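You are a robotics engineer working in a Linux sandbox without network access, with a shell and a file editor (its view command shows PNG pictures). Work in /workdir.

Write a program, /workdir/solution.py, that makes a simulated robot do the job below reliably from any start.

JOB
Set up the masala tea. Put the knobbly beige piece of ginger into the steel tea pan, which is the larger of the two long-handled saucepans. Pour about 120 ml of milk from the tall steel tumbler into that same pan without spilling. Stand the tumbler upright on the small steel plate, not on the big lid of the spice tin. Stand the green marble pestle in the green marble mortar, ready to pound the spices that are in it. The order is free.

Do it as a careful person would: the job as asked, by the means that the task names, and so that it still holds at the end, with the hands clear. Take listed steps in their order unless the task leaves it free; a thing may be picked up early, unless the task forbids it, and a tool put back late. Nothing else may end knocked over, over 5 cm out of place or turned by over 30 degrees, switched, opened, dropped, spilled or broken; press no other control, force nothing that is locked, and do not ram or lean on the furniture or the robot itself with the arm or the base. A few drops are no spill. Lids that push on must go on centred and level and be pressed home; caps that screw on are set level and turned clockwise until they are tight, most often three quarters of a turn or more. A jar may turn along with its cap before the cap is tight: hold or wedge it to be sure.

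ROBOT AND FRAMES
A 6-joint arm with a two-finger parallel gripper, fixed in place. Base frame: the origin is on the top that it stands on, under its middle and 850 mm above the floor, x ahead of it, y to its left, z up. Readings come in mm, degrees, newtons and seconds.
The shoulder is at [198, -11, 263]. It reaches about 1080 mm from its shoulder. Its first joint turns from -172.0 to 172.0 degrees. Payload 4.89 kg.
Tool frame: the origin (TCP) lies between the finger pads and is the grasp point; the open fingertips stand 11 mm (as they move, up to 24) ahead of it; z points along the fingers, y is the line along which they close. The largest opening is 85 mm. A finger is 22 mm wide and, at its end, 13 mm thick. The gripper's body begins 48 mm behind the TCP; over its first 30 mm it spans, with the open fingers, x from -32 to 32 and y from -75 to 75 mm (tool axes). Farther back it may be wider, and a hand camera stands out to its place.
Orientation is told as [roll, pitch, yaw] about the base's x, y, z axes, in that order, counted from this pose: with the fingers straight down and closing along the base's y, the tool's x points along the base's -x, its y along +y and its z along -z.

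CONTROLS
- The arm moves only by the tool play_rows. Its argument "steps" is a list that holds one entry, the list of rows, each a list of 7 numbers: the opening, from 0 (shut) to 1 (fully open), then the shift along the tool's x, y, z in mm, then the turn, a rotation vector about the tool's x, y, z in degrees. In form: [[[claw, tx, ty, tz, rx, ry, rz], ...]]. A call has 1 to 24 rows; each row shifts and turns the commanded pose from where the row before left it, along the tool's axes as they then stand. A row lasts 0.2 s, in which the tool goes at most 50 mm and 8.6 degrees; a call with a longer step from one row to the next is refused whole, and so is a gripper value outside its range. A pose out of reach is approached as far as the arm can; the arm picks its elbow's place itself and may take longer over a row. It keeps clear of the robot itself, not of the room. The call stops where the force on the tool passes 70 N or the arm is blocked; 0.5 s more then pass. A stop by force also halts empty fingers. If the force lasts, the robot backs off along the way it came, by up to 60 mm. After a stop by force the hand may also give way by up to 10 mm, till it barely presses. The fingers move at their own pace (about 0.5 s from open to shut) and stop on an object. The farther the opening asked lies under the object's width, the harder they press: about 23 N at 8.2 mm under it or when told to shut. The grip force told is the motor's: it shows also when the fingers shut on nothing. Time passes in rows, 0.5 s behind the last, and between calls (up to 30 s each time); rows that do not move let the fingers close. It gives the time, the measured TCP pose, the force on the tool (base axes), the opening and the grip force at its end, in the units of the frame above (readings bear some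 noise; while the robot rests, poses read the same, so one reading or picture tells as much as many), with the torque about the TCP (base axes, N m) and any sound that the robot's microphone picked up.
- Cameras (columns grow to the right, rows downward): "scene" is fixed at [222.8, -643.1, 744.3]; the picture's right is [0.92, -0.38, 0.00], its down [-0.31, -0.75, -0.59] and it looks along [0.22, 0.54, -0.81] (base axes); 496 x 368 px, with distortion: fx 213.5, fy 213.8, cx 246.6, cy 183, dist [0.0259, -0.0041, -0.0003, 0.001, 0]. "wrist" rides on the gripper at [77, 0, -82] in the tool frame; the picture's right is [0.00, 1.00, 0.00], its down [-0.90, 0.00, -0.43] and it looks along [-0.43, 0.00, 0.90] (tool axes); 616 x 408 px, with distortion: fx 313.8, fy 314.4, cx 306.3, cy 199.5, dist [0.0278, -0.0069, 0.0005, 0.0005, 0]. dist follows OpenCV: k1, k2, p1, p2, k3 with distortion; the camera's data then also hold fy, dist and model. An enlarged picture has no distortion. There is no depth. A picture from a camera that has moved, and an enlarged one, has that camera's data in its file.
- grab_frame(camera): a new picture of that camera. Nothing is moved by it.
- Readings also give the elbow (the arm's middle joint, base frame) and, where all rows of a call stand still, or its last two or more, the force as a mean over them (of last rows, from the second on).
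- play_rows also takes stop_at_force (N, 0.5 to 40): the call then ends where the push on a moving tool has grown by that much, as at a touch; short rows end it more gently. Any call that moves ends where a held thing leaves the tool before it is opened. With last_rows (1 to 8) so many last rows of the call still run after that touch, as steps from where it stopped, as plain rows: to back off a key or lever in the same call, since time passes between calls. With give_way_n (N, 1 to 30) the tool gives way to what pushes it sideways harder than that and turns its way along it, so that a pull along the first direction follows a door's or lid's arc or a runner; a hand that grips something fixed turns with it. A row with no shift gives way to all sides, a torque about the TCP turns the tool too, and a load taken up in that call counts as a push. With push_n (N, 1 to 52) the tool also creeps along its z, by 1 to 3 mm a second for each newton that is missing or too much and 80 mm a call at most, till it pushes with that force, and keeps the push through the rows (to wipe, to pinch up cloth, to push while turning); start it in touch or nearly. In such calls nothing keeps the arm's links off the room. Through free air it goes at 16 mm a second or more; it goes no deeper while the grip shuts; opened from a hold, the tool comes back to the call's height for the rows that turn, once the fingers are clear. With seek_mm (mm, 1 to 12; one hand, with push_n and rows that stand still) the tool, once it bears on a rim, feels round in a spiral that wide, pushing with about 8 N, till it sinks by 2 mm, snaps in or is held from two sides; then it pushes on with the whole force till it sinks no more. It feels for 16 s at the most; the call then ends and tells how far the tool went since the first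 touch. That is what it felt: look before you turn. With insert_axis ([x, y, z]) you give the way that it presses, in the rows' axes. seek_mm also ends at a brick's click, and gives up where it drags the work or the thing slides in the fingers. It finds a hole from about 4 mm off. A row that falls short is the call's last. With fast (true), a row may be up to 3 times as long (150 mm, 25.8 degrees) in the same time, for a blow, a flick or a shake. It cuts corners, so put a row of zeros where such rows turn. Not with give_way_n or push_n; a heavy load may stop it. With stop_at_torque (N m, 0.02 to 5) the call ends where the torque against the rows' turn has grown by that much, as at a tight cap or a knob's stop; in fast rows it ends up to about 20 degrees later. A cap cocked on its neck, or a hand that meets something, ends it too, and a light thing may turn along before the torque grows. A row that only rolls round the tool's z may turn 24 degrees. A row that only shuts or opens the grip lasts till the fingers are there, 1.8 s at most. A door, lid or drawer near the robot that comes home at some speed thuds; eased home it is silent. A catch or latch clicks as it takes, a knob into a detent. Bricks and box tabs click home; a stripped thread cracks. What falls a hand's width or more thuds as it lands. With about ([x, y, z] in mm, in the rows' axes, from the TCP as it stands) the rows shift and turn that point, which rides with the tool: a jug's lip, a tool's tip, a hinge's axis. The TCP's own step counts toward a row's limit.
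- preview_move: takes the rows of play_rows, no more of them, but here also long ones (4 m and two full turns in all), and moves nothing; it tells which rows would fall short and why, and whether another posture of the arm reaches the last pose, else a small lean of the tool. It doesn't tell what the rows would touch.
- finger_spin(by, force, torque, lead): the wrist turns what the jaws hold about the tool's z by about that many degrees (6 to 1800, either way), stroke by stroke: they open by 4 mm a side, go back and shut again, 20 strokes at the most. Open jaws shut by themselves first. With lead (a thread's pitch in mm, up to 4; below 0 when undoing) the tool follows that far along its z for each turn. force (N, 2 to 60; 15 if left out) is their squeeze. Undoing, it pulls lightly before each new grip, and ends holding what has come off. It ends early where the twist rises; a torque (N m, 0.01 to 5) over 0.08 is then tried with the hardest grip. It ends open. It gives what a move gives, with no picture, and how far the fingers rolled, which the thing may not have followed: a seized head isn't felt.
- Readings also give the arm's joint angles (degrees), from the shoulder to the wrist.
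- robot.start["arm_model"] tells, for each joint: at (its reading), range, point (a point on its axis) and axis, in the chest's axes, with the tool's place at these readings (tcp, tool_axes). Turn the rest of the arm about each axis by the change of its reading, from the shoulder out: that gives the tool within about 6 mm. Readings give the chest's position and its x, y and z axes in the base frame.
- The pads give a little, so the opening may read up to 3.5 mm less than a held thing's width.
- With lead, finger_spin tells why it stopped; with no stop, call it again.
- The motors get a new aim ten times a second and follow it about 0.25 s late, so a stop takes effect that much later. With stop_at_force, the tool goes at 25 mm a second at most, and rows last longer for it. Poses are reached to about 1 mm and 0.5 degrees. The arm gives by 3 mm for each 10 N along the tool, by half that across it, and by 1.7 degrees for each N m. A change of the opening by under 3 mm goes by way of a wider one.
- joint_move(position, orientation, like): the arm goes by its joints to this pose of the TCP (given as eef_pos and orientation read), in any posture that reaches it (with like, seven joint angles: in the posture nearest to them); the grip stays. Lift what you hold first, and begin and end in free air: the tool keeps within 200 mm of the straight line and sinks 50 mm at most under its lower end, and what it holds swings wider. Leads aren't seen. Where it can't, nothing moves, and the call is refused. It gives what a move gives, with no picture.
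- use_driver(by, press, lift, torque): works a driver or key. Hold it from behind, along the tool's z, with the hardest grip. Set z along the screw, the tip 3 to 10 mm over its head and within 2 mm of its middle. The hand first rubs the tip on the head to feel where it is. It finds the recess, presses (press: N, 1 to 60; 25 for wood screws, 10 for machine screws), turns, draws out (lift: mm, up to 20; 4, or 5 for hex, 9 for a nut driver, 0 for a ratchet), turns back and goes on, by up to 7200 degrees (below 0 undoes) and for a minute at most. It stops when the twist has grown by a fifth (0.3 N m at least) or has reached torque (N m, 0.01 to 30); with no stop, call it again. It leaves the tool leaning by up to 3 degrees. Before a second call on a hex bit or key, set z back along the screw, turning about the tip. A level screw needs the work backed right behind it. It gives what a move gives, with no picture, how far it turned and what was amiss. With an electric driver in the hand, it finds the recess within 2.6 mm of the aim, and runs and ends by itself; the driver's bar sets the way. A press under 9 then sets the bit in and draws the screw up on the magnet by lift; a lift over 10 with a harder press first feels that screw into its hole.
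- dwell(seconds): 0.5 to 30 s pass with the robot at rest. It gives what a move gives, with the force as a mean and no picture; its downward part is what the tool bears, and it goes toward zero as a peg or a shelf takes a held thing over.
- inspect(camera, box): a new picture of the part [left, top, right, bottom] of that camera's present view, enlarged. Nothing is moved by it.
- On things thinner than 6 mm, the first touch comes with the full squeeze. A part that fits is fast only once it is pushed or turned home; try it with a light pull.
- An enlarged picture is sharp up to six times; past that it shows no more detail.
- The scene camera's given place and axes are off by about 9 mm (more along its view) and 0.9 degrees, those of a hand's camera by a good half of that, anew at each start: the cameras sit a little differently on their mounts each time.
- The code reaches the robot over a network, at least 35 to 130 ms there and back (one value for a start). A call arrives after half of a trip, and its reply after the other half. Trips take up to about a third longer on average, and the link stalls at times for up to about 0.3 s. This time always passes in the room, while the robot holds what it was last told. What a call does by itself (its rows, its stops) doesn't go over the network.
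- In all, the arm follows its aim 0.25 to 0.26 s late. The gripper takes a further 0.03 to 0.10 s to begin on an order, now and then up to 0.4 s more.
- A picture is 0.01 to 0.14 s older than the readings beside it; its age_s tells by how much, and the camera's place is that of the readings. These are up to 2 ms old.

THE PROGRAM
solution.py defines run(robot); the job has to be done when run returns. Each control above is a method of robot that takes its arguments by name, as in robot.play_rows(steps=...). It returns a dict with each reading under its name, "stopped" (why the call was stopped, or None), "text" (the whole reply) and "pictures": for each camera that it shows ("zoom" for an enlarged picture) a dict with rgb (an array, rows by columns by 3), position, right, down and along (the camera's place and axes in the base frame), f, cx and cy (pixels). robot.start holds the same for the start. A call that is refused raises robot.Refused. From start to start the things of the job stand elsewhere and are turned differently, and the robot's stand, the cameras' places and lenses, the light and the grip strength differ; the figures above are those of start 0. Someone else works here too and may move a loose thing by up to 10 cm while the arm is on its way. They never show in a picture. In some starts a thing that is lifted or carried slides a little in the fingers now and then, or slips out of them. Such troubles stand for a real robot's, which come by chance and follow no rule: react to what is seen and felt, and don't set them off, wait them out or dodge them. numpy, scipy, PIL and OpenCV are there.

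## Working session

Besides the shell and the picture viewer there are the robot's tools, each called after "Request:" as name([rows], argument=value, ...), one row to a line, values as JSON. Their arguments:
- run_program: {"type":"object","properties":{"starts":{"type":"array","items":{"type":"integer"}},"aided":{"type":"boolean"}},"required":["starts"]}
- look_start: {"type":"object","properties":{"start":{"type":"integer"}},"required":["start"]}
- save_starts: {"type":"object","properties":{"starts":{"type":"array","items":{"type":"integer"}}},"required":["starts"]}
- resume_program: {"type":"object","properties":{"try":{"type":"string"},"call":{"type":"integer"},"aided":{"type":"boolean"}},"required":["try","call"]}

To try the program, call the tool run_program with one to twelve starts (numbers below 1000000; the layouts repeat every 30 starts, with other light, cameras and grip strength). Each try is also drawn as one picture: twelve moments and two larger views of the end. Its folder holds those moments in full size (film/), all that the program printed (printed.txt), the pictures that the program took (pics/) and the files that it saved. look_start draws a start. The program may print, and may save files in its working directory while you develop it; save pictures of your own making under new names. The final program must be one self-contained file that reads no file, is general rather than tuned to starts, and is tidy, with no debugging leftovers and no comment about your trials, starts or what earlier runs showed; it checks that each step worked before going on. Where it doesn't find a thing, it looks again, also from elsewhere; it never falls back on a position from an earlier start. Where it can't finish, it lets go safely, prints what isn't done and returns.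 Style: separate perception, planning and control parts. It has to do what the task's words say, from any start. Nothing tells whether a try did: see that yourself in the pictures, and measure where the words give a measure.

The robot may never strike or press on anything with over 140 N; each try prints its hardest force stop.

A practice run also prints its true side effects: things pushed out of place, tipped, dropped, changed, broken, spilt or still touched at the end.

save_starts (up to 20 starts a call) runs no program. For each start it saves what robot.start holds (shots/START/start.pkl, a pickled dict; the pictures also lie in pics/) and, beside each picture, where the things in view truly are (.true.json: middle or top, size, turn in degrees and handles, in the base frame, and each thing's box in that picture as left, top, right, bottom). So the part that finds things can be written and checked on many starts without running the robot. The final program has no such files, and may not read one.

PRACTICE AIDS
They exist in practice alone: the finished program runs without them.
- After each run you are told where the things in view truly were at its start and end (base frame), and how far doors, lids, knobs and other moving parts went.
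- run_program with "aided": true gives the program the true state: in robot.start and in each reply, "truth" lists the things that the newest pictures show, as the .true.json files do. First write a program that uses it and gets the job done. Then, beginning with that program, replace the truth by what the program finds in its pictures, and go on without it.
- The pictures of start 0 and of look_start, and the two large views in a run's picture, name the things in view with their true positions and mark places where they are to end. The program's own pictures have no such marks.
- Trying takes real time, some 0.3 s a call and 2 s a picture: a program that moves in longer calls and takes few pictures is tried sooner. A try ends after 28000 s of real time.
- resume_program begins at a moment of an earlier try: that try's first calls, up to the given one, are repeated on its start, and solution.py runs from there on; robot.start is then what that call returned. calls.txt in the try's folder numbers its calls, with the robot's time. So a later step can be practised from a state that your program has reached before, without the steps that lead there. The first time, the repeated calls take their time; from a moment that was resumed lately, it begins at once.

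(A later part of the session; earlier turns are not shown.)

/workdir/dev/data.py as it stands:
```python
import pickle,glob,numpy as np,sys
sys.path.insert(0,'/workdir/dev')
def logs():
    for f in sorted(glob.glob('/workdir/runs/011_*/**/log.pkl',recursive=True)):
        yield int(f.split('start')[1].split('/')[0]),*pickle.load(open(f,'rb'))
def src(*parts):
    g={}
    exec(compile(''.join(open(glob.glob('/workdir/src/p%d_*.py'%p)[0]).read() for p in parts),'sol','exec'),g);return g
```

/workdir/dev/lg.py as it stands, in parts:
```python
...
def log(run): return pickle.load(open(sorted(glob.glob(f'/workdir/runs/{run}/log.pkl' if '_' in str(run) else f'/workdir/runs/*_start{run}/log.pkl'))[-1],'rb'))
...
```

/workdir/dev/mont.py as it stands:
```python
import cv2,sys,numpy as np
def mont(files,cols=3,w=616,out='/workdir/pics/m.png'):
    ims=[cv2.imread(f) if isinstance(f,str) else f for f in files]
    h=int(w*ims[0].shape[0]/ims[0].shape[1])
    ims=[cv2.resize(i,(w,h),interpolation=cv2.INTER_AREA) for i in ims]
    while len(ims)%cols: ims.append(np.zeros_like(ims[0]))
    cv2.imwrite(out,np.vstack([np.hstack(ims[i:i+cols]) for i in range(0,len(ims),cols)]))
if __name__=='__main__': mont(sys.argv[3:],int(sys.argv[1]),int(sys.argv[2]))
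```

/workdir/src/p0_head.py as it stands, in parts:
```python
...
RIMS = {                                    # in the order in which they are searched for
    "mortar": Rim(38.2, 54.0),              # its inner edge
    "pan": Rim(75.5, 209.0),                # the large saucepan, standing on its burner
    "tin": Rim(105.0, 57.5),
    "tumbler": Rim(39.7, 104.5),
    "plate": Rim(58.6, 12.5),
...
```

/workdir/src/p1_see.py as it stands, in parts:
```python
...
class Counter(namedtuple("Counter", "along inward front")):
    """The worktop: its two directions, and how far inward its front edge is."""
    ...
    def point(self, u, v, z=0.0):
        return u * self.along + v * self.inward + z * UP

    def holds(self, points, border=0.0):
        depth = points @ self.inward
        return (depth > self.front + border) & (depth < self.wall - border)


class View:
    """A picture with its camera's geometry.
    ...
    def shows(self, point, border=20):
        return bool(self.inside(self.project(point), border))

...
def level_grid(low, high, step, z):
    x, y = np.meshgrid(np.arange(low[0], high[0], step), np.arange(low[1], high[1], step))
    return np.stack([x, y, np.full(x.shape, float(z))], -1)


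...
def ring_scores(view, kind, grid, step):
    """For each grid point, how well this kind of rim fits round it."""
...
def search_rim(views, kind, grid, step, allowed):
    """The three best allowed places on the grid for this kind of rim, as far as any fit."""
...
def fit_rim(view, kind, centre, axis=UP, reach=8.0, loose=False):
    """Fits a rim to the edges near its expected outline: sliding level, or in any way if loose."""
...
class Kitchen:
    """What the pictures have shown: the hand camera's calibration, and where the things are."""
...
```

Request:
run_program(starts=[150,151,152,154,155,157])

```text
start 150: the program ran to its end; ended at 3116 s after 1166 calls; force stops 0; side effects: harm booked: bruised (cardamom, law chai: 0.0 to 0.0045); picture: runs/024_start150/film.png
truly, at the start (base frame, mm): ginger piece middle [545.0, -735.0, 7.0], turned 23.0 degrees; steel tea pan middle [772.0, -461.0, 176.0], turned 135.0 degrees; tall steel tumbler middle [355.0, -353.0, 53.0], turned -27.0 degrees; small steel plate middle [325.0, -155.0, 7.0], turned -30.0 degrees; marble pestle middle [459.0, -600.0, 15.0], turned -24.0 degrees; marble mortar middle [403.0, -486.0, 27.0], turned -44.0 degrees
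truly, at the end (base frame, mm): ginger piece middle [545.0, -735.0, 7.0], turned 23.0 degrees; steel tea pan middle [772.0, -461.0, 176.0], turned 135.0 degrees; tall steel tumbler middle [327.0, -157.0, 56.0], turned -29.0 degrees; small steel plate middle [325.0, -155.0, 7.0], turned -30.0 degrees; marble pestle middle [408.0, -485.0, 68.0], turned -114.0 degrees; marble mortar middle [403.0, -485.0, 27.0], turned -44.0 degrees; clove middle [381.0, -497.0, 23.0], turned -30.0 degrees; clove middle [384.0, -487.0, 20.0], turned 105.0 degrees; clove middle [384.0, -470.0, 22.0], turned -173.0 degrees; clove middle [427.0, -478.0, 22.0], turned 119.0 degrees; cardamom pod middle [390.0, -463.0, 23.0], turned -156.0 degrees; left burner knob middle [692.0, -628.0, 56.0], turned to 0.0 degrees (shut 0.0, open 165.0); small steel cup middle [481.0, -276.0, 15.0], turned -45.0 degrees
truly, parts that move: left burner knob turns from 0 (shut) to 165 (open) degrees: 0 at the start, 0 to 0 on the way, 0 at the end
Not done: putting the ginger into the pan, as the pan is not seen.
Not done: pouring the milk, as the tumbler has slid in the fingers.
calls 1166 pics 192 cpu 207 t 3115.7

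start 151: the program ran to its end; ended at 1103 s after 323 calls; force stops 0; side effects: harm booked: bruised (cardamom, law chai: 0.0 to 0.0001); picture: runs/024_start151/film.png
truly, at the start (base frame, mm): ginger piece middle [615.0, -776.0, 7.0], turned -55.0 degrees; steel tea pan middle [772.0, -461.0, 176.0], turned 135.0 degrees; tall steel tumbler middle [374.0, -342.0, 53.0], turned -118.0 degrees; small steel plate middle [417.0, -154.0, 7.0], turned -178.0 degrees; marble pestle middle [364.0, -537.0, 15.0], turned 163.0 degrees; marble mortar middle [474.0, -442.0, 27.0], turned -31.0 degrees
truly, at the end (base frame, mm): steel tea pan middle [772.0, -461.0, 176.0], turned 135.0 degrees; tall steel tumbler middle [418.0, -158.0, 57.0], turned -102.0 degrees; small steel plate middle [417.0, -154.0, 7.0], turned -178.0 degrees; marble pestle middle [474.0, -441.0, 68.0], turned 33.0 degrees; marble mortar middle [474.0, -442.0, 27.0], turned -31.0 degrees; clove middle [469.0, -457.0, 19.0], turned -12.0 degrees; clove middle [500.0, -441.0, 22.0], turned 106.0 degrees; left burner knob middle [692.0, -628.0, 56.0], turned to 0.0 degrees (shut 0.0, open 165.0); small steel cup middle [481.0, -276.0, 15.0], turned -45.0 degrees; left pan support middle [830.0, -515.0, 103.0], turned -47.0 degrees
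truly, parts that move: left burner knob turns from 0 (shut) to 165 (open) degrees: 0 at the start, 0 to 0 on the way, 0 at the end; right burner knob turns from 0 (shut) to 165 (open) degrees: 0 at the start, 0 to 0 on the way, 0 at the end; left pantry cupboard door turns from 0 (shut) to 108 (open) degrees: 0 at the start, 0 to 0 on the way, 0 at the end
calls 323 pics 48 cpu 42 t 1103.2

start 152: the program ran to its end; ended at 605 s after 234 calls; force stops 0; side effects: none; picture: runs/024_start152/film.png
truly, at the start (base frame, mm): ginger piece middle [492.0, -609.0, 7.0], turned -59.0 degrees; steel tea pan middle [772.0, -461.0, 176.0], turned 135.0 degrees; tall steel tumbler middle [207.0, -289.0, 53.0], turned -143.0 degrees; small steel plate middle [443.0, -141.0, 7.0], turned -139.0 degrees; marble pestle middle [513.0, -455.0, 15.0], turned -125.0 degrees; marble mortar middle [439.0, -382.0, 27.0], turned 141.0 degrees
truly, at the end (base frame, mm): steel tea pan middle [772.0, -461.0, 176.0], turned 135.0 degrees; tall steel tumbler middle [441.0, -145.0, 57.0], turned 167.0 degrees; small steel plate middle [443.0, -141.0, 7.0], turned -139.0 degrees; marble pestle middle [439.0, -381.0, 68.0], turned 9.0 degrees; marble mortar middle [439.0, -382.0, 27.0], turned 141.0 degrees; clove middle [462.0, -387.0, 21.0], turned -104.0 degrees; cardamom pod middle [457.0, -395.0, 22.0], turned 5.0 degrees; clove middle [462.0, -375.0, 22.0], turned -76.0 degrees; rice grain middle [548.0, -393.0, 1.0], turned 171.0 degrees; cardamom pod middle [436.0, -402.0, 21.0], turned 101.0 degrees; clove middle [449.0, -361.0, 22.0], turned -166.0 degrees; peppercorn middle [485.0, -290.0, 6.0], turned -143.0 degrees; small steel cup middle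 [481.0, -276.0, 15.0], turned -45.0 degrees; peppercorn middle [483.0, -279.0, 6.0], turned -45.0 degrees; peppercorn middle [473.0, -276.0, 6.0], turned 64.0 degrees; peppercorn middle [482.0, -270.0, 6.0], turned -16.0 degrees
truly, parts that move: left burner knob turns from 0 (shut) to 165 (open) degrees: 0 at the start, 0 to 0 on the way, 0 at the end; right burner knob turns from 0 (shut) to 165 (open) degrees: 0 at the start, 0 to 0 on the way, 0 at the end; left pantry cupboard door turns from 0 (shut) to 108 (open) degrees: 0 at the start, 0 to 0 on the way, 0 at the end
calls 234 pics 35 cpu 36 t 604.8

start 154: the program ran to its end; ended at 639 s after 233 calls; force stops 0; side effects: none; picture: runs/024_start154/film.png
truly, at the start (base frame, mm): ginger piece middle [598.0, -48.0, 7.0], turned 108.0 degrees; steel tea pan middle [872.0, 220.0, 176.0], turned 180.0 degrees; tall steel tumbler middle [366.0, 12.0, 53.0], turned -38.0 degrees; small steel plate middle [260.0, 202.0, 7.0], turned 100.0 degrees; marble pestle middle [760.0, 35.0, 15.0], turned -44.0 degrees; marble mortar middle [725.0, -111.0, 27.0], turned -83.0 degrees
truly, at the end (base frame, mm): steel tea pan middle [872.0, 220.0, 176.0], turned -180.0 degrees; tall steel tumbler middle [261.0, 201.0, 57.0], turned 21.0 degrees; small steel plate middle [260.0, 202.0, 7.0], turned 100.0 degrees; marble pestle middle [728.0, -107.0, 68.0], turned -77.0 degrees; marble mortar middle [725.0, -111.0, 27.0], turned -83.0 degrees; cardamom pod middle [745.0, -126.0, 22.0], turned -157.0 degrees; clove middle [747.0, -117.0, 21.0], turned 64.0 degrees; clove middle [717.0, -124.0, 20.0], turned 47.0 degrees; cardamom pod middle [748.0, -105.0, 22.0], turned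 118.0 degrees; clove middle [705.0, -116.0, 20.0], turned -9.0 degrees; left burner knob middle [933.0, 45.0, 56.0], turned to 0.0 degrees (shut 0.0, open 165.0)
truly, parts that move: left burner knob turns from 0 (shut) to 165 (open) degrees: 0 at the start, 0 to 0 on the way, 0 at the end; right burner knob turns from 0 (shut) to 165 (open) degrees: 0 at the start, 0 to 0 on the way, 0 at the end; right crockery cupboard door turns from 0 (shut) to 108 (open) degrees: 0 at the start, 0 to 0 on the way, 0 at the end
calls 233 pics 34 cpu 36 t 638.5

start 155: the program ran to its end; ended at 664 s after 253 calls; force stops 0; side effects: none; picture: runs/024_start155/film.png
truly, at the start (base frame, mm): ginger piece middle [680.0, -769.0, 7.0], turned 54.0 degrees; steel tea pan middle [772.0, -461.0, 176.0], turned 135.0 degrees; tall steel tumbler middle [180.0, -290.0, 53.0], turned -136.0 degrees; small steel plate middle [409.0, -185.0, 7.0], turned 135.0 degrees; marble pestle middle [441.0, -576.0, 15.0], turned 154.0 degrees; marble mortar middle [516.0, -458.0, 27.0], turned 40.0 degrees
truly, at the end (base frame, mm): steel tea pan middle [772.0, -461.0, 176.0], turned 135.0 degrees; tall steel tumbler middle [408.0, -188.0, 57.0], turned 159.0 degrees; small steel plate middle [409.0, -185.0, 7.0], turned 135.0 degrees; marble pestle middle [517.0, -458.0, 68.0], turned 44.0 degrees; marble mortar middle [516.0, -458.0, 27.0], turned 40.0 degrees; clove middle [519.0, -480.0, 21.0], turned 180.0 degrees; clove middle [508.0, -474.0, 20.0], turned -110.0 degrees; cardamom pod middle [501.0, -469.0, 20.0], turned -75.0 degrees; clove middle [536.0, -470.0, 21.0], turned 52.0 degrees; left burner knob middle [692.0, -628.0, 56.0], turned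 to 0.0 degrees (shut 0.0, open 165.0); small steel cup middle [481.0, -276.0, 15.0], turned -45.0 degrees; left pan support middle [830.0, -514.0, 103.0], turned -47.0 degrees; gas stove middle [922.0, -626.0, 56.0], turned -47.0 degrees
truly, parts that move: left burner knob turns from 0 (shut) to 165 (open) degrees: 0 at the start, 0 to 0 on the way, 0 at the end; right burner knob turns from 0 (shut) to 165 (open) degrees: 0 at the start, 0 to 0 on the way, 0 at the end; left pantry cupboard door turns from 0 (shut) to 108 (open) degrees: 0 at the start, 0 to 0 on the way, 0 at the end
calls 253 pics 36 cpu 35 t 663.9

start 157: the program ran to its end; ended at 1541 s after 439 calls; force stops 0; side effects: spilled 10 ml or g; something was spilt; picture: runs/024_start157/film.png
truly, at the start (base frame, mm): ginger piece middle [463.0, -644.0, 7.0], turned 80.0 degrees; steel tea pan middle [772.0, -461.0, 176.0], turned 135.0 degrees; tall steel tumbler middle [366.0, -345.0, 53.0], turned -179.0 degrees; small steel plate middle [306.0, -118.0, 7.0], turned 178.0 degrees; marble pestle middle [562.0, -513.0, 15.0], turned -89.0 degrees; marble mortar middle [497.0, -493.0, 27.0], turned -45.0 degrees
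truly, at the end (base frame, mm): steel tea pan middle [772.0, -461.0, 176.0], turned 135.0 degrees; tall steel tumbler middle [307.0, -124.0, 57.0], turned -47.0 degrees; small steel plate middle [306.0, -118.0, 7.0], turned 178.0 degrees; marble pestle middle [499.0, -487.0, 68.0], turned -38.0 degrees; marble mortar middle [499.0, -493.0, 27.0], turned -46.0 degrees; clove middle [484.0, -509.0, 21.0], turned 25.0 degrees; clove middle [505.0, -507.0, 20.0], turned 72.0 degrees; clove middle [518.0, -506.0, 22.0], turned 125.0 degrees; cardamom pod middle [523.0, -494.0, 22.0], turned -119.0 degrees; clove middle [520.0, -481.0, 21.0], turned 111.0 degrees; left burner knob middle [692.0, -628.0, 56.0], turned to 0.0 degrees (shut 0.0, open 165.0); small steel cup middle [481.0, -276.0, 15.0], turned -45.0 degrees; left pan support middle [830.0, -515.0, 103.0], turned -47.0 degrees
truly, parts that move: left burner knob turns from 0 (shut) to 165 (open) degrees: 0 at the start, 0 to 0 on the way, 0 at the end; right burner knob turns from 0 (shut) to 165 (open) degrees: 0 at the start, 0 to 0 on the way, 0 at the end; left pantry cupboard door turns from 0 (shut) to 108 (open) degrees: 0 at the start, 0 to 0 on the way, 0 at the end
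calls 439 pics 63 cpu 54 t 1540.5
```

```bash
cd /workdir; grep -v dwell runs/024_start157/dbg.txt | cut -c1-260
```

```text
[26] survey dir-44.8 -148 h135 mortar [ 495.4 -493.4]; pan [ 826.3 -515.9]; tin [585.4 -21.2]; tumbler [ 364.9 -345.6]; plate [ 304.8 -119.1]; cup [ 479.3 -276.1]; pestle [ 563.4 -514.1] 88; ginger [ 461.3 -644.2]
[29] miss [3.6 0.1] [ 793.9 -507.9  344.3   -9.6   25.5]
[31] confirm pan True [ 826.2 -516.1  209. ] az0 el90 pic6
[34] miss [3.4 0.1] [ 425.9 -641.2  138.8   -9.5   25.5]
[36] confirm ginger True [ 462.2 -644.1    7. ] az75 el0 pic7
[42] confirm ginger True [ 463.  -644.9    7. ] az75 el0 pic8
[50] take ginger [ 463.  -644.9   24.9  255.2    0. ] w20.6 hold foot[-0.7 -0.1 18.2] up-90.0
[55] confirm pan True [ 826.1 -516.1  209. ] az0 el90 pic9
[66] confirm pan True [ 826.1 -516.1  209. ] az0 el90 pic10
[71] ginger_in_pan True
[74] miss [2.8 0.4] [ 527.2 -243.1  452.3  135.3   25.3]
[90] survey dir-44.8 -148 h136 mortar [ 495.6 -493.5]; pan [ 826.1 -516.3]; tin [585.5 -21.5]; tumbler [ 365.  -345.7]; plate [ 305.2 -119.4]; cup [ 479.6 -276.6]; pestle [ 563.3 -514.1] 87
[93] miss [2.9 0.2] [ 329.9 -342.6  237.3   -9.3   25.5]
[95] confirm tumbler True [ 364.9 -345.   104.5] az0 el90 pic16
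[100] weigh -1.5 [48.3 79.7]
[102] confirm tumbler True [ 365.1 -345.3  104.5] az0 el90 pic17
[105] miss [2.9 0.4] [ 359.6 -347.9   66.9   48.3   79.7]
[110] take tumbler [ 361.8 -349.    68.5   48.    80. ] w74.9 hold foot[-65.9  -0.1  16.8] up79.7
[112] weigh 285.5 [48.2 79.6]
[114] find_held_tumbler hold foot[-83.1  -0.   25.1] up75.0 0.48 pic18 w74.9
[114] TROUBLE in snap the tumbler has slid in the fingers [ 363.2 -348.8   94.2   48.1   79.6] 74.9 None
[119] find_held_tumbler hold foot[-75.9  -0.   35.2] up68.6 0.50 pic19 w74.9
[122] touch_down 25.30 [ 367.8 -346.1]
[123] stand_tumbler False
[130] miss [3.5 0.3] [ 549.1 -241.4  452.6  155.3   25.5]
[135] miss [3.1 0.3] [ 357.9 -483.4  453.8   65.3   25.4]
[148] survey dir-44.8 -148 h135 mortar [ 495.7 -493.5]; pan [ 826.5 -516.1]; tin [585.4 -21.8]; tumbler [ 358.  -349.6]; plate [ 305.  -119.4]; cup [ 479.5 -276.5]; pestle [ 564.2 -514.2] 87
[153] confirm tumbler True [ 358.1 -349.1  104.5] az0 el90 pic24
[157] weigh 2.5 [42.  79.7]
[159] confirm tumbler True [ 358.2 -348.8  104.5] az0 el90 pic25
[166] take tumbler [ 354.5 -352.2   68.5   42.    80. ] w71.4 hold foot[-65.9  -0.2  17.5] up79.7
[168] weigh 284.0 [42.4 79.7]
[170] find_held_tumbler hold foot[-66.   -0.   18.8] up79.4 0.94 pic26 w71.4
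[173] miss [2.6 0.4] [ 618.9 -421.7  327.   -23.7   51.4]
[175] weigh 279.6 [-23.7  51.4]
[177] find_held_tumbler hold foot[-46.3   0.   31.8] up59.5 0.34 pic27 w75.0
[177] TROUBLE in snap the tumbler has slid in the fingers [ 618.9 -421.7  327.   -23.7   51.4] 75.0 stopped in row 10: the force on the tool changed by as much as was asked; the commanded pose now lies on the row's line, as far along as the tool got
[180] STOP t: 582.8
eef_pos: [436.5, -390.0, 185.8]
orientation: [1.6, 69.8, -157.7]
wrist_force: [-0.3, -0.5, 0.2]
ft_torque: [0.02, -0.02, -0.02]
width: 0.1
gripper_force: 25.0
joint angles: [-86.4, 24.1, 0.0, 120.5, 106.3, 26.1, 48.0]
elbow: [76.6, -174.7, 650.5]
joints allow a turn about the tool's z of: [
[181] TROUBLE in check_grip the tumbler is not in the hand [ 436.7 -389.7  186.3   20.6   69.8] 0.1 stopped in row 15: the held thing left the tool; the commanded pose is now the measured one
[201] survey dir-44.8 -148 h135 mortar [ 495.8 -493.6]; pan [ 826.2 -516.2]; tin [585.5 -21.7]; tumbler [ 459.9 -417.5]; plate [ 305.4 -119.3]; cup [ 480.  -275.9]; pestle [ 564.  -515.7] -91
[206] confirm tumbler True [ 459.8 -416.9  104.5] az0 el90 pic32
[210] weigh -2.5 [24. 80.]
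[212] confirm tumbler True [ 460.1 -417.   104.5] az0 el90 pic33
[219] take tumbler [ 455.6 -419.1   68.5   24.    80. ] w71.3 hold foot[-67.    0.1  17. ] up80.0
[221] weigh 273.2 [24.  79.9]
[223] find_held_tumbler hold foot[-67.1  -0.   18.2] up79.7 1.00 pic34 w71.3
[228] weigh 272.2 [-23.9  51.9]
[230] find_held_tumbler hold foot[-67.5   0.   18.8] up78.9 0.81 pic35 w71.3
[230] confirm pan True [ 826.  -515.7  209. ] az0 el90 pic35
[234] find_held_tumbler hold foot[-67.7   0.   18.5] up79.1 0.88 pic36 w71.3
[242] weigh 219.2 [-24.1  51.6]
[242] pour_once extra 0.0 poured 60 left 137
[246] weigh 217.2 [-24.2  51.2]
[248] find_held_tumbler hold foot[-64.1   0.   29.5] up71.0 0.91 pic37 w70.7
[248] confirm pan True [ 825.9 -515.5  209. ] az0 el90 pic37
[248] TROUBLE in pour_once the tumbler has swung in the fingers [ 621.3 -422.8  329.1  -24.2   51.2] 70.7 stopped in row 15: the held thing left the tool; the commanded pose is now the measured one
[254] find_held_tumbler hold foot[-63.5  -0.   31.9] up70.0 0.98 pic38 w70.7
[257] touch_down 0.50 [ 459.7 -416. ]
[259] stand_tumbler True
[280] survey dir-44.8 -148 h135 mortar [ 495.5 -493.6]; pan [ 826.  -516.2]; tin [585.3 -21.6]; tumbler [ 456.2 -416.7]; plate [ 304.7 -119.1]; cup [ 479.8 -276.4]; pestle [ 563.2 -514.2] 88
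[283] miss [2.8 0.2] [ 423.6 -420.9  239.2   10.1   25.6]
[285] confirm tumbler True [ 456.3 -416.3  104.5] az0 el90 pic43
[288] miss [2.7 0.4] [ 387.3 -493.3   83.2   47.7   80. ]
[290] weigh 1.5 [47.7 80. ]
[292] confirm tumbler True [ 456.3 -416.2  104.5] az0 el90 pic44
[299] take tumbler [ 453.  -420.    68.5   48.    80. ] w72.0 hold foot[-66.5  -0.7  16.9] up80.0
[301] weigh 216.7 [47.8 80.1]
[303] find_held_tumbler hold foot[-66.4  -0.   18.6] up79.7 0.92 pic45 w72.0
[308] weigh 215.7 [-23.9  51.8]
[310] find_held_tumbler hold foot[-67.2   0.   19.2] up78.9 0.81 pic46 w72.0
[310] confirm pan True [ 826.3 -515.8  209. ] az0 el90 pic46
[314] find_held_tumbler hold foot[-67.4   0.   19.9] up78.8 0.83 pic47 w72.0
[316] miss [2.6 0.2] [ 785.1 -498.2  302.5  -23.9   27.8]
[323] weigh 160.8 [-23.9  51.4]
[323] pour_once extra 0.0 poured 118 left 78
[326] miss [3.1 0.4] [ 256.8 -308.6   96.9   76.1   51.1]
[328] find_held_tumbler hold foot[-66.5  -0.   22.6] up77.3 0.81 pic48 w72.0
[328] confirm plate True [ 304.5 -120.6   12.5] az0 el90 pic48
[332] find_held_tumbler hold foot[-65.9  -0.   22.2] up77.6 0.88 pic49 w72.0
[335] touch_down 4.27 [ 305.6 -122.7]
[337] stand_tumbler True
[341] confirm tumbler False [ 304.5 -120.6  108.5] az0 el90 pic50
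[345] confirm tumbler True [ 305.  -124.5  108.5] az0 el90 pic51
[349] confirm plate True [ 304.9 -118.7   12.5] az0 el90 pic52
[349] tumbler_on_plate True
[365] miss [2.9 0.3] [ 508.8 -426.6  248.7   72.7   27.8]
[368] survey dir-44.8 -148 h136 mortar [ 495.5 -493.6]; pan [ 826.2 -516.3]; tin [585.6 -21.4]; tumbler [ 305.  -124.1]; plate [ 304.7 -119.3]; cup [ 479.4 -276.1]; pestle [ 563.6 -514. ] 87
[373] confirm pestle False [ 563.6 -514.    15.4] az87 el0 pic57
[376] miss [2.8 0.2] [ 421.5 -431.9  226.3  -29.7   55.4]
[378] confirm pestle True [ 563.  -515.5   15.4] az-90 el0 pic58
[383] confirm pestle True [ 561.9 -514.4   15.4] az-89 el0 pic59
[390] take pestle [ 561.8 -551.    28.4   89.8   28. ] w29.8 hold foot[69.8 -1.9 52.9] up-61.5
[394] confirm mortar True [ 496.  -493.8   54. ] az0 el90 pic60
[399] touch_down 55.50 [ 495.9 -537.3]
[404] touch_down 21.08 [ 482.1 -491. ]
[406] rub 21.92
[409] rub 20.82
[411] rub 21.62
[413] rub 20.64
[417] touch_down 20.72 [ 482.8 -487.4]
[419] miss [3.  0.2] [ 511.4 -473.7  111.6   90.1  -61.4]
[420] rub 23.48
[422] miss [5.6 0.3] [ 484.7 -473.7  106.1   90.1  -61.3]
[423] rub 17.94
[425] rub 18.28
[427] rub 17.14
[427] bed_pestle True
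[435] confirm mortar True [ 496.8 -493.7   54. ] az0 el90 pic61
[439] find_pestle_in_mortar [ 496.8 -487.7   68.5] az0 el90 0.05 pic62 w84.7
[439] pestle_stands True
```

```bash
cd /workdir && grep -v dwell runs/024_start150/dbg.txt | cut -c1-260 | head -120
```

```text
[26] survey dir-44.7 -149 h179 mortar [ 403.4 -486.5]; pan [560.9 -81.8]; tin [479.7 160.6]; tumbler [ 355.4 -354. ]; plate [ 325.8 -156. ]; cup [639.1  32.9]; pestle [ 460.5 -600. ] -24; ginger [ 544.3 -734.2]
[30] confirm pan False [560.9 -81.8 209. ] az0 el90 pic6
[34] confirm pan False [560.9 -81.8 209. ] az0 el90 pic7
[40] confirm pan False [560.9 -81.8 209. ] az0 el90 pic8
[45] confirm pan False [560.9 -81.8 209. ] az0 el90 pic9
[49] confirm pan False [560.9 -81.8 209. ] az0 el90 pic10
[49] TROUBLE in locate the pan is not seen [535.9 -53.6 342.  130.4  -4.2] 85.1 None
[68] survey dir-44.7 -149 h-45 mortar [ 403.9 -486.8]; pan [567.1 -86. ]; tumbler [ 355.4 -354.2]; plate [ 325.9 -156.1]; cup [637.   31.4]; pestle [ 461.8 -600.2] -24; ginger [ 545.8 -733.8]
[73] confirm pan False [567.1 -86.  209. ] az0 el90 pic15
[77] confirm pan False [567.1 -86.  209. ] az0 el90 pic16
[84] confirm pan False [567.1 -86.  209. ] az0 el90 pic17
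[89] confirm pan False [567.1 -86.  209. ] az0 el90 pic18
[93] confirm pan False [567.1 -86.  209. ] az0 el90 pic19
[93] TROUBLE in locate the pan is not seen [554.  -51.1 341.1 110.5  -4.2] 85.1 None
[98] miss [2.5 0.3] [ 506.4 -234.2  453.5  115.2   25.7]
[103] miss [2.8 0.4] [ 309.5 -435.1  451.1   25.5   25.4]
[114] survey dir-44.7 -149 h-45 mortar [ 403.5 -486.7]; pan [558.9 -77.6]; tumbler [ 355.4 -354.2]; plate [ 325.9 -155.9]; cup [637.6  31.1]; pestle [ 460.5 -599.4] -24; ginger [ 544.2 -734.2]
[118] confirm pan False [558.9 -77.6 209. ] az0 el90 pic24
[122] confirm pan False [558.9 -77.6 209. ] az0 el90 pic25
[128] confirm pan False [558.9 -77.6 209. ] az0 el90 pic26
[131] miss [2.9 0.4] [454.   45.4 421.9 -50.3  55.2]
[133] confirm pan False [558.9 -77.6 209. ] az0 el90 pic27
[138] confirm pan False [558.9 -77.6 209. ] az0 el90 pic28
[138] TROUBLE in locate the pan is not seen [538.7 -51.5 341.  -50.4  25.2] 85.1 None
[147] miss [3.4 0.4] [ 383.2 -497.5  449.7   85.4   25.9]
[159] survey dir-44.7 -149 h-45 mortar [ 403.8 -487. ]; pan [571.7 -89.6]; tumbler [ 355.3 -354.2]; plate [ 326.  -156.2]; cup [636.8  31.3]; pestle [ 461.2 -600.6] -24; ginger [ 546.  -734.6]
[163] confirm pan False [571.7 -89.6 209. ] az0 el90 pic33
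[168] confirm pan False [571.7 -89.6 209. ] az0 el90 pic34
[176] confirm pan False [571.7 -89.6 209. ] az0 el90 pic35
[181] confirm pan False [571.7 -89.6 209. ] az0 el90 pic36
[186] confirm pan False [571.7 -89.6 209. ] az0 el90 pic37
[186] TROUBLE in locate the pan is not seen [557.3 -56.2 342.4 111.4  -4.4] 85.1 None
[191] miss [2.9 0.2] [ 540.5 -243.2  450.3  145.4   25.7]
[207] survey dir-44.7 -149 h-43 mortar [ 403.8 -487. ]; pan [565.4 -84.2]; tumbler [ 355.4 -354.4]; plate [ 325.9 -156.1]; cup [637.2  31. ]; pestle [ 461.9 -600.1] -24; ginger [ 545.2 -733.4]
[210] miss [3.9 0.3] [530.2 -85.6 345.5   0.5  25.5]
[212] confirm pan False [565.4 -84.2 209. ] az0 el90 pic42
[216] confirm pan False [565.4 -84.2 209. ] az0 el90 pic43
[220] confirm pan False [565.4 -84.2 209. ] az0 el90 pic44
[224] confirm pan False [565.4 -84.2 209. ] az0 el90 pic45
[228] confirm pan False [565.4 -84.2 209. ] az0 el90 pic46
[228] TROUBLE in locate the pan is not seen [559.  -46.6 342.1 100.7  -4.1] 85.1 None
[249] survey dir-44.7 -149 h-40 mortar [ 403.6 -486.7]; pan [561.  -79.6]; tumbler [ 355.4 -354.3]; plate [ 325.9 -155.7]; cup [637.4  31. ]; pestle [ 460.6 -599.5] -24; ginger [ 544.2 -734.5]
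[252] miss [3.3 0.4] [526.2 -80.1 345.1   0.4  25.6]
[254] confirm pan False [561.  -79.6 209. ] az0 el90 pic51
[258] confirm pan False [561.  -79.6 209. ] az0 el90 pic52
[262] confirm pan False [561.  -79.6 209. ] az0 el90 pic53
[266] confirm pan False [561.  -79.6 209. ] az0 el90 pic54
[270] confirm pan False [561.  -79.6 209. ] az0 el90 pic55
[270] TROUBLE in locate the pan is not seen [555.6 -44.1 340.1 100.7  -4.1] 85.1 None
[279] miss [3.1 0.4] [ 370.1 -489.3  450.    75.4   25.9]
[290] survey dir-44.7 -149 h-47 mortar [ 404.  -486.9]; pan [569.6 -88.1]; tumbler [ 355.6 -354.2]; plate [ 326.1 -156. ]; cup [637.4  31.4]; pestle [ 461.9 -600.5] -24; ginger [ 546.5 -734.2]
[293] miss [2.8 0.3] [ 535.7 -100.4  343.8   20.7   25.4]
[295] confirm pan False [569.6 -88.1 209. ] az0 el90 pic60
[299] confirm pan False [569.6 -88.1 209. ] az0 el90 pic61
[302] miss [2.5 0.2] [ 620.3 -169.6  305.2  120.8   55.5]
[304] confirm pan False [569.6 -88.1 209. ] az0 el90 pic62
[307] miss [3.4 0.5] [471.4 -56.9 454.8 160.8  -4.2]
[309] confirm pan False [569.6 -88.1 209. ] az0 el90 pic63
[312] miss [2.5 0.1] [562.9 -49.4 341.  100.9  -4.5]
[314] confirm pan False [569.6 -88.1 209. ] az0 el90 pic64
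[314] TROUBLE in locate the pan is not seen [562.9 -49.4 341.  100.9  -4.5] 85.1 None
[335] survey dir-44.7 -149 h-46 mortar [ 403.2 -486.6]; pan [563.2 -81.9]; tumbler [ 355.3 -354.1]; plate [ 325.9 -155.7]; cup [637.6  31.3]; pestle [ 460.  -599.8] -24; ginger [ 543.7 -734.5]
[339] confirm tumbler True [ 353.6 -354.8  104.5] az0 el90 pic69
[342] miss [3.  0.4] [ 310.2 -446.7   86.7   66.3   80.1]
[344] weigh -0.5 [66.3 80.1]
[346] confirm tumbler True [ 355.5 -356.9  104.5] az0 el90 pic70
[353] take tumbler [ 353.5 -361.5   68.5   66.    80. ] w72.5 hold foot[-66.4   0.1  16.7] up80.1
[355] weigh 281.1 [66.2 80.1]
[357] find_held_tumbler hold foot[-66.4   0.   16. ] up80.9 0.77 pic71 w72.5
[361] weigh 281.6 [89.8 53.3]
[363] find_held_tumbler hold foot[-66.5   0.   22.3] up78.2 0.83 pic72 w72.2
[363] confirm pan False [563.2 -81.9 209. ] az0 el90 pic72
[367] find_held_tumbler hold foot[-66.5   0.   22.2] up78.3 0.84 pic73 w72.2
[367] confirm pan False [563.2 -81.9 209. ] az0 el90 pic73
[371] find_held_tumbler hold foot[-66.1   0.   22.1] up78.4 0.86 pic74 w72.2
[371] confirm pan False [563.2 -81.9 209. ] az0 el90 pic74
[376] find_held_tumbler hold foot[-66.3   0.   22.1] up78.6 0.88 pic75 w72.2
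[376] confirm pan False [563.2 -81.9 209. ] az0 el90 pic75
[380] find_held_tumbler hold foot[-66.3   0.   22.5] up78.3 0.82 pic76 w72.2
[380] confirm pan False [563.2 -81.9 209. ] az0 el90 pic76
[383] miss [2.8 0.5] [ 561.8 -281.8  295.4   90.    50.8]
[385] find_held_tumbler hold foot[-66.1   0.   23.4] up77.5 0.83 pic77 w72.2
[385] confirm pan False [563.2 -81.9 209. ] az0 el90 pic77
[385] TROUBLE in locate the pan is not seen [ 561.8 -281.8  295.4   90.    50.8] 72.2 None
[389] miss [3.3 0.3] [ 351.3 -360.1  114.    42.2   77.5]
[391] find_held_tumbler hold foot[-66.    0.   23.2] up77.9 0.98 pic78 w72.2
[394] touch_down -0.84 [ 352.1 -357.4]
[396] stand_tumbler True
[400] miss [2.7 0.4] [ 549.6 -247.   452.9  155.1   25.7]
[416] survey dir-44.7 -149 h-45 mortar [ 403.5 -486.9]; pan [567.2 -86.4]; tumbler [ 352.9 -358.5]; plate [ 325.9 -155.8]; cup [636.7  31.5]; pestle [ 461.4 -600. ] -24; ginger [ 545.5 -733.4]
[419] miss [2.6 0.5] [ 317.8 -362.7  238.6   10.3   25.5]
[421] confirm tumbler True [ 351.6 -359.7  104.5] az0 el90 pic83
[425] weigh -0.5 [41.6 80.2]
[427] confirm tumbler True [ 352.4 -360.6  104.5] az0 el90 pic84
[434] take tumbler [ 348.7 -363.9   68.5   42.    80. ] w71.6 hold foot[-67.1   0.3  15.7] up80.2
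[436] weigh 282.1 [42.2 80.1]
[438] find_held_tumbler hold foot[-67.4   0.   19.2] up79.6 0.91 pic85 w71.6
[442] weigh 280.6 [66.  51.8]
[444] find_held_tumbler hold foot[-67.7   0.   20.4] up78.3 0.85 pic86 w71.6
[444] confirm pan False [567.2 -86.4 209. ] az0 el90 pic86
[449] find_held_tumbler hold foot[-67.7   0.   20.5] up78.3 0.84 pic87 w71.6
[449] confirm pan False [567.2 -86.4 209. ] az0 el90 pic87
[452] miss [2.9 0.6] [ 445.7 -354.6  383.5   65.7   50.8]
[454] find_held_tumbler hold foot[-67.7   0.   20.4] up78.2 0.84 pic88 w71.6
[454] confirm pan False [567.2 -86.4 209. ] az0 el90 pic88
[458] find_held_tumbler hold foot[-67.4   0.   19.9] up78.9 0.92 pic89 w71.6
[458] confirm pan False [567.2 -86.4 209. ] az0 el90 pic89
[462] find_held_tumbler hold foot[-64.9   0.   30.1] up71.5 0.98 pic90 w71.0
[462] confirm pan False [567.2 -86.4 209. ] az0 el90 pic90
[465] miss [2.5 0.4] [ 619.3 -263.4  319.9  105.9   43.9]
[467] find_held_tumbler hold foot[-63.4   0.   34.6] up68.0 0.91 pic91 w71.0
[467] confirm pan False [567.2 -86.4 209. ] az0 el90 pic91
[467] TROUBLE in locate the pan is not seen [ 619.3 -263.4  319.9  105.9   43.9] 71.0 stopped in row 17: the force on the tool changed by as much as was asked; the commanded pose now lies on the row's line, as far along as the tool got
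[472] find_held_tumbler hold foot[-63.    0.   35.4] up67.8 0.92 pic92 w71.0
[475] touch_down -0.12 [ 350.  -357.3]
[477] stand_tumbler True
[481] miss [2.9 0.5] [ 505.  -234.8  454.8  115.1   26. ]
[486] miss [3.  0.4] [ 310.  -436.8  450.2   25.1   25.8]
[499] survey dir-44.7 -149 h-44 mortar [ 403.3 -486.8]; pan [558.7 -78.2]; tumbler [ 352.4 -359.6]; plate [ 326. -156.]; cup [637.8  30.8]; pestle [ 460.1 -599.3] -24; ginger [ 543.8 -734.7]
[503] confirm tumbler True [ 350.5 -359.4  104.5] az0 el90 pic97
```

```bash
cd /workdir && cat dev/lg.py; python3 dev/lg.py 024_start150:2 024_start150:3 024_start150:4 024_start150:5 024_start150:6 024_start150:7; cat dev/t_sv2.py
```

```text
import sys,pickle,glob;sys.path.insert(0,'/workdir/dev')
from data import *
import cv2
from mont import mont
globals().update(src(0,1,2))
np.set_printoptions(precision=1,suppress=True,linewidth=200)
def log(run): return pickle.load(open(sorted(glob.glob(f'/workdir/runs/{run}/log.pkl' if '_' in str(run) else f'/workdir/runs/*_start{run}/log.pkl'))[-1],'rb'))
def view(e): return View(e['pic'],e['frame'][1],e['mount'],e['neutral'])
def bgr(e,g=0.8): return cv2.cvtColor(((np.asarray(e['pic']['rgb'])/255.)**g*255).astype(np.uint8),cv2.COLOR_RGB2BGR)
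def kit(e):
    k=Kitchen();k.mount=e['mount'];k.neutral=e['neutral'];k.things={n:Piece(*t) for n,t in e['things'].items()}
    if e.get('counter'):
        k.counter=Counter(*e['counter']);k.burner=e['burner'];k.handle=e['handle'];return k
    p=k.place('pan');d=0. if p[1]>0 else -45.;k.counter=Counter(heading(d),heading(d+90),-150);k.burner=p;k.handle=heading(d+180);return k
if __name__=='__main__':
    ims=[]
    for a in sys.argv[1:]:
        if ':' in a: r,a=a.split(':');L=log(r)
        im=bgr(L[int(a)]);cv2.putText(im,f'{r}:{a}',(5,20),0,.6,(0,255,255),2);ims.append(im)
    mont(ims,3 if len(ims)!=4 else 2,616 if len(ims)<=6 else 500)
import sys;sys.argv=['x','0'];sys.path.insert(0,'/workdir/dev')
from t_plan import *
def fake(pose):
    A=pose_axes(pose);eye=pose[:3]+A@CAMERA_IN_HAND
    pic=dict(rgb=np.zeros((408,616,3),np.uint8)+50,f=314,cx=306,cy=200,position=eye,right=A@[0,1,0],down=A@[-.902,0,-.43],along=A@[-.43,0,.902])
    return View(pic,neutral=np.ones(3))
def free(v,P):
    px=v.project(P);fing=(px[:,1]>235)&(np.abs(px[:,0]-306)>125)&(np.abs(px[:,0]-306)<190+(px[:,1]-235)*1.3)
    return v.inside(px,6)&~fing
seen=set()
for i in range(30):
    k=kitchen(i);c=k.counter;p=k.place('pan');key=(int(p@c.along),int(p@c.inward+150))
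    if key in seen: continue
    seen.add(key);al,inw=bearing(c.along),bearing(c.inward);K=Kitchen();K.counter=c
    for aside in (0,30,-30):
        o=[]
        for u, v, z, distance, yaw, slant in ((510, 350,0, 560, al + 180, 0), (560, 90,0, 560, inw, 0),(900, 300,0, 560, al + 180, -18), (860, 220,0, 560, al + 40, 15),(890,270,0,580,al+35,22),(900,280,0,590,al+30,24)):
            t=c.point(u+aside,c.front+v,z);P=rank(Room(K),view_options(Room(K),t,distance,yaw+aside,slant,None,True),hand_shape(85))[0][0];V=fake(P)
            strip=np.array([c.point(a,c.front+b) for a in range(700,1101,50) for b in (20,70,120,160)])
            o.append(f"{free(V,circle(p,UP,75.5,40)[0]).mean():.2f}/{free(V,circle(k.place('tin'),UP,105,40)[0]).mean():.2f}/{free(V,strip).mean():.2f} g{Room(k).clearance(P[None],hand_shape(85))[0]:.0f} y{wrap(P[3]-yaw-aside):.0f} p{P[4]-25.5-slant:.0f}")
        print(i,key,aside,' | '.join(o))
```

View /workdir/pics/m.png

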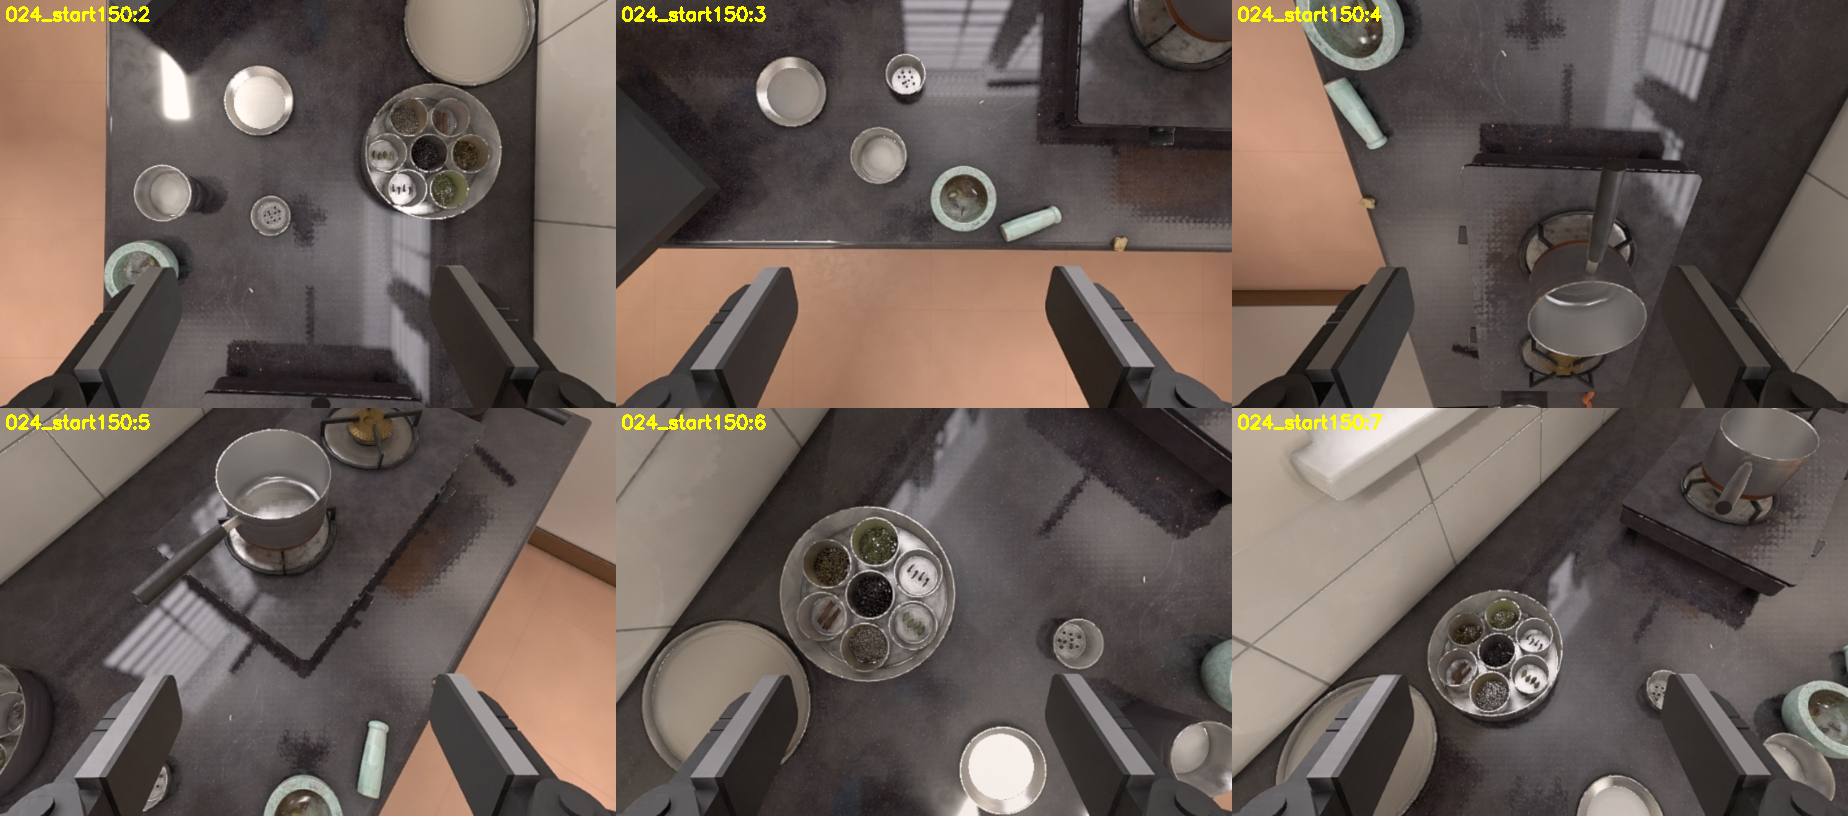

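```bash
cd /workdir && export OMP_NUM_THREADS=1 OPENBLAS_NUM_THREADS=1; cat dev/data.py; cat > dev/t_pan.py <<'EOF'
import sys;sys.path.insert(0,'/workdir/dev')
from lg import *
L=log(sys.argv[1]);idx=[int(a) for a in sys.argv[2:]]
e=L[idx[-1]];V=[View(L[i]['pic'],L[i]['frame'][1],np.zeros(6),e['neutral']) for i in idx]
k=Kitchen();k.counter=Counter(*e['counter']);k.neutral=e['neutral']
for kind in ('pan','tin'):
    middle=k.counter.point(650,k.counter.front+330);grid=level_grid(middle[:2]-620,middle[:2]+620,2.,RIMS[kind].height)
    allowed=k.counter.holds(grid,-30)
    S=np.array([ndimage.maximum_filter(ring_scores(v,kind,grid,2.),7) for v in V])
    for p in search_rim(V,kind,grid,2.,allowed):
        c=np.round((p-grid[0,0])/2).astype(int)
        print(kind,p,S[:,c[1],c[0]].round(2).tolist(),[round(fit_rim(v,kind,p,reach=12.).support,2) if v.shows(p,8) else None for v in V])
    if kind=='pan':
        p=np.array([826.,-516,209]);c=np.round((p-grid[0,0])/2).astype(int)
        print('true',S[:,c[1],c[0]].round(2).tolist(),[(round(fit_rim(v,kind,p,reach=12.).support,2),fit_rim(v,kind,p,reach=12.).centre) if v.shows(p,8) else None for v in V])
EOF
python3 dev/t_pan.py 024_start150 0 1 2 3 4 5;python3 dev/t_pan.py 024_start157 0 1 2 3 4 5; python3 dev/t_pan.py 024_start151 0 1 2 3 4 5
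```

```text
import pickle,glob,numpy as np,sys
sys.path.insert(0,'/workdir/dev')
def logs():
    for f in sorted(glob.glob('/workdir/runs/011_*/**/log.pkl',recursive=True)):
        yield int(f.split('start')[1].split('/')[0]),*pickle.load(open(f,'rb'))
def src(*parts):
    g={}
    exec(compile(''.join(open(glob.glob('/workdir/src/p%d_*.py'%p)[0]).read() for p in parts),'sol','exec'),g);return g
pan [ 832.4 -515.3  209. ] [0.0, 0.0, 0.0, 0.0, 0.7, 0.7] [None, None, None, None, np.float64(0.98), 0.0]
pan [556.4 -79.3 209. ] [0.19, 0.0, 0.89, 0.0, 0.0, 0.0] [np.float64(0.34), None, np.float64(1.0), None, None, None]
pan [ 516.4 -123.3  209. ] [0.64, 0.32, 0.07, 0.0, 0.0, 0.0] [np.float64(0.99), None, np.float64(0.17), None, None, None]
true [0.0, 0.02, 0.0, 0.0, 0.7, 0.64] [None, None, None, None, (np.float64(0.99), array([ 828.8, -519.7,  209. ])), (0.0, array([ 836.7, -512.7,  209. ]))]
tin [584.4 -19.3  57.5] [0.66, 0.26, 0.67, 0.0, 0.0, 0.24] [np.float64(0.99), None, np.float64(1.0), None, None, None]
tin [468.4 164.7  57.5] [0.5, 0.24, 0.73, 0.0, 0.0, 0.0] [None, None, np.float64(0.84), None, None, None]
tin [ 862.4 -515.3   57.5] [0.08, 0.47, 0.0, 0.42, 0.22, 0.6] [None, None, None, None, 0.0, 0.0]
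pan [ 821.1 -514.6  209. ] [0.0, 0.29, 0.0, 0.02, 0.7, 0.89] [None, None, None, None, np.float64(0.97), np.float64(1.0)]
pan [ 525.1 -118.6  209. ] [0.85, 0.51, 0.02, 0.0, 0.0, 0.0] [np.float64(0.95), None, np.float64(0.2), None, None, None]
pan [441.1   5.4 209. ] [0.66, 0.37, 0.06, 0.0, 0.0, 0.0] [0.0, None, 0.0, None, None, None]
true [0.0, 0.2, 0.0, 0.0, 0.58, 0.89] [None, None, None, None, (np.float64(0.97), array([ 816.5, -511.5,  209. ])), (np.float64(1.0), array([ 825.4, -515.8,  209. ]))]
tin [579.1 -26.6  57.5] [0.86, 0.51, 0.91, 0.0, 0.0, 0.26] [np.float64(0.95), None, np.float64(1.0), None, None, None]
tin [465.1 153.4  57.5] [0.63, 0.31, 0.62, 0.0, 0.0, 0.0] [0.0, None, 0.0, None, None, None]
tin [563.1 -38.6  57.5] [0.51, 0.35, 0.48, 0.0, 0.0, 0.25] [np.float64(0.21), None, np.float64(0.98), None, None, None]
pan [ 826.  -511.2  209. ] [0.0, 0.22, 0.0, 0.0, 0.86, 0.71] [None, None, None, None, np.float64(0.99), np.float64(1.0)]
pan [ 526.  -113.2  209. ] [0.78, 0.42, -0.03, 0.0, 0.0, 0.0] [np.float64(1.0), None, 0.0, None, None, None]
pan [558.  -75.2 209. ] [0.21, 0.02, 0.8, 0.0, 0.0, 0.0] [np.float64(0.26), None, np.float64(0.98), None, None, None]
true [0.0, 0.22, 0.0, 0.0, 0.86, 0.71] [None, None, None, None, (np.float64(0.99), array([ 819.7, -508.6,  209. ])), (np.float64(1.0), array([ 835.6, -516.3,  209. ]))]
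tin [580.  -15.2  57.5] [0.8, 0.28, 0.8, 0.0, 0.0, 0.3] [np.float64(1.0), None, np.float64(0.98), None, None, None]
tin [466.  166.8  57.5] [0.63, 0.26, 0.68, 0.0, 0.0, 0.0] [None, None, 0.0, None, None, None]
tin [ 862.  -517.2   57.5] [0.17, 0.45, 0.0, 0.42, 0.32, 0.54] [None, 0.0, None, 0.0, 0.0, 0.0]
```

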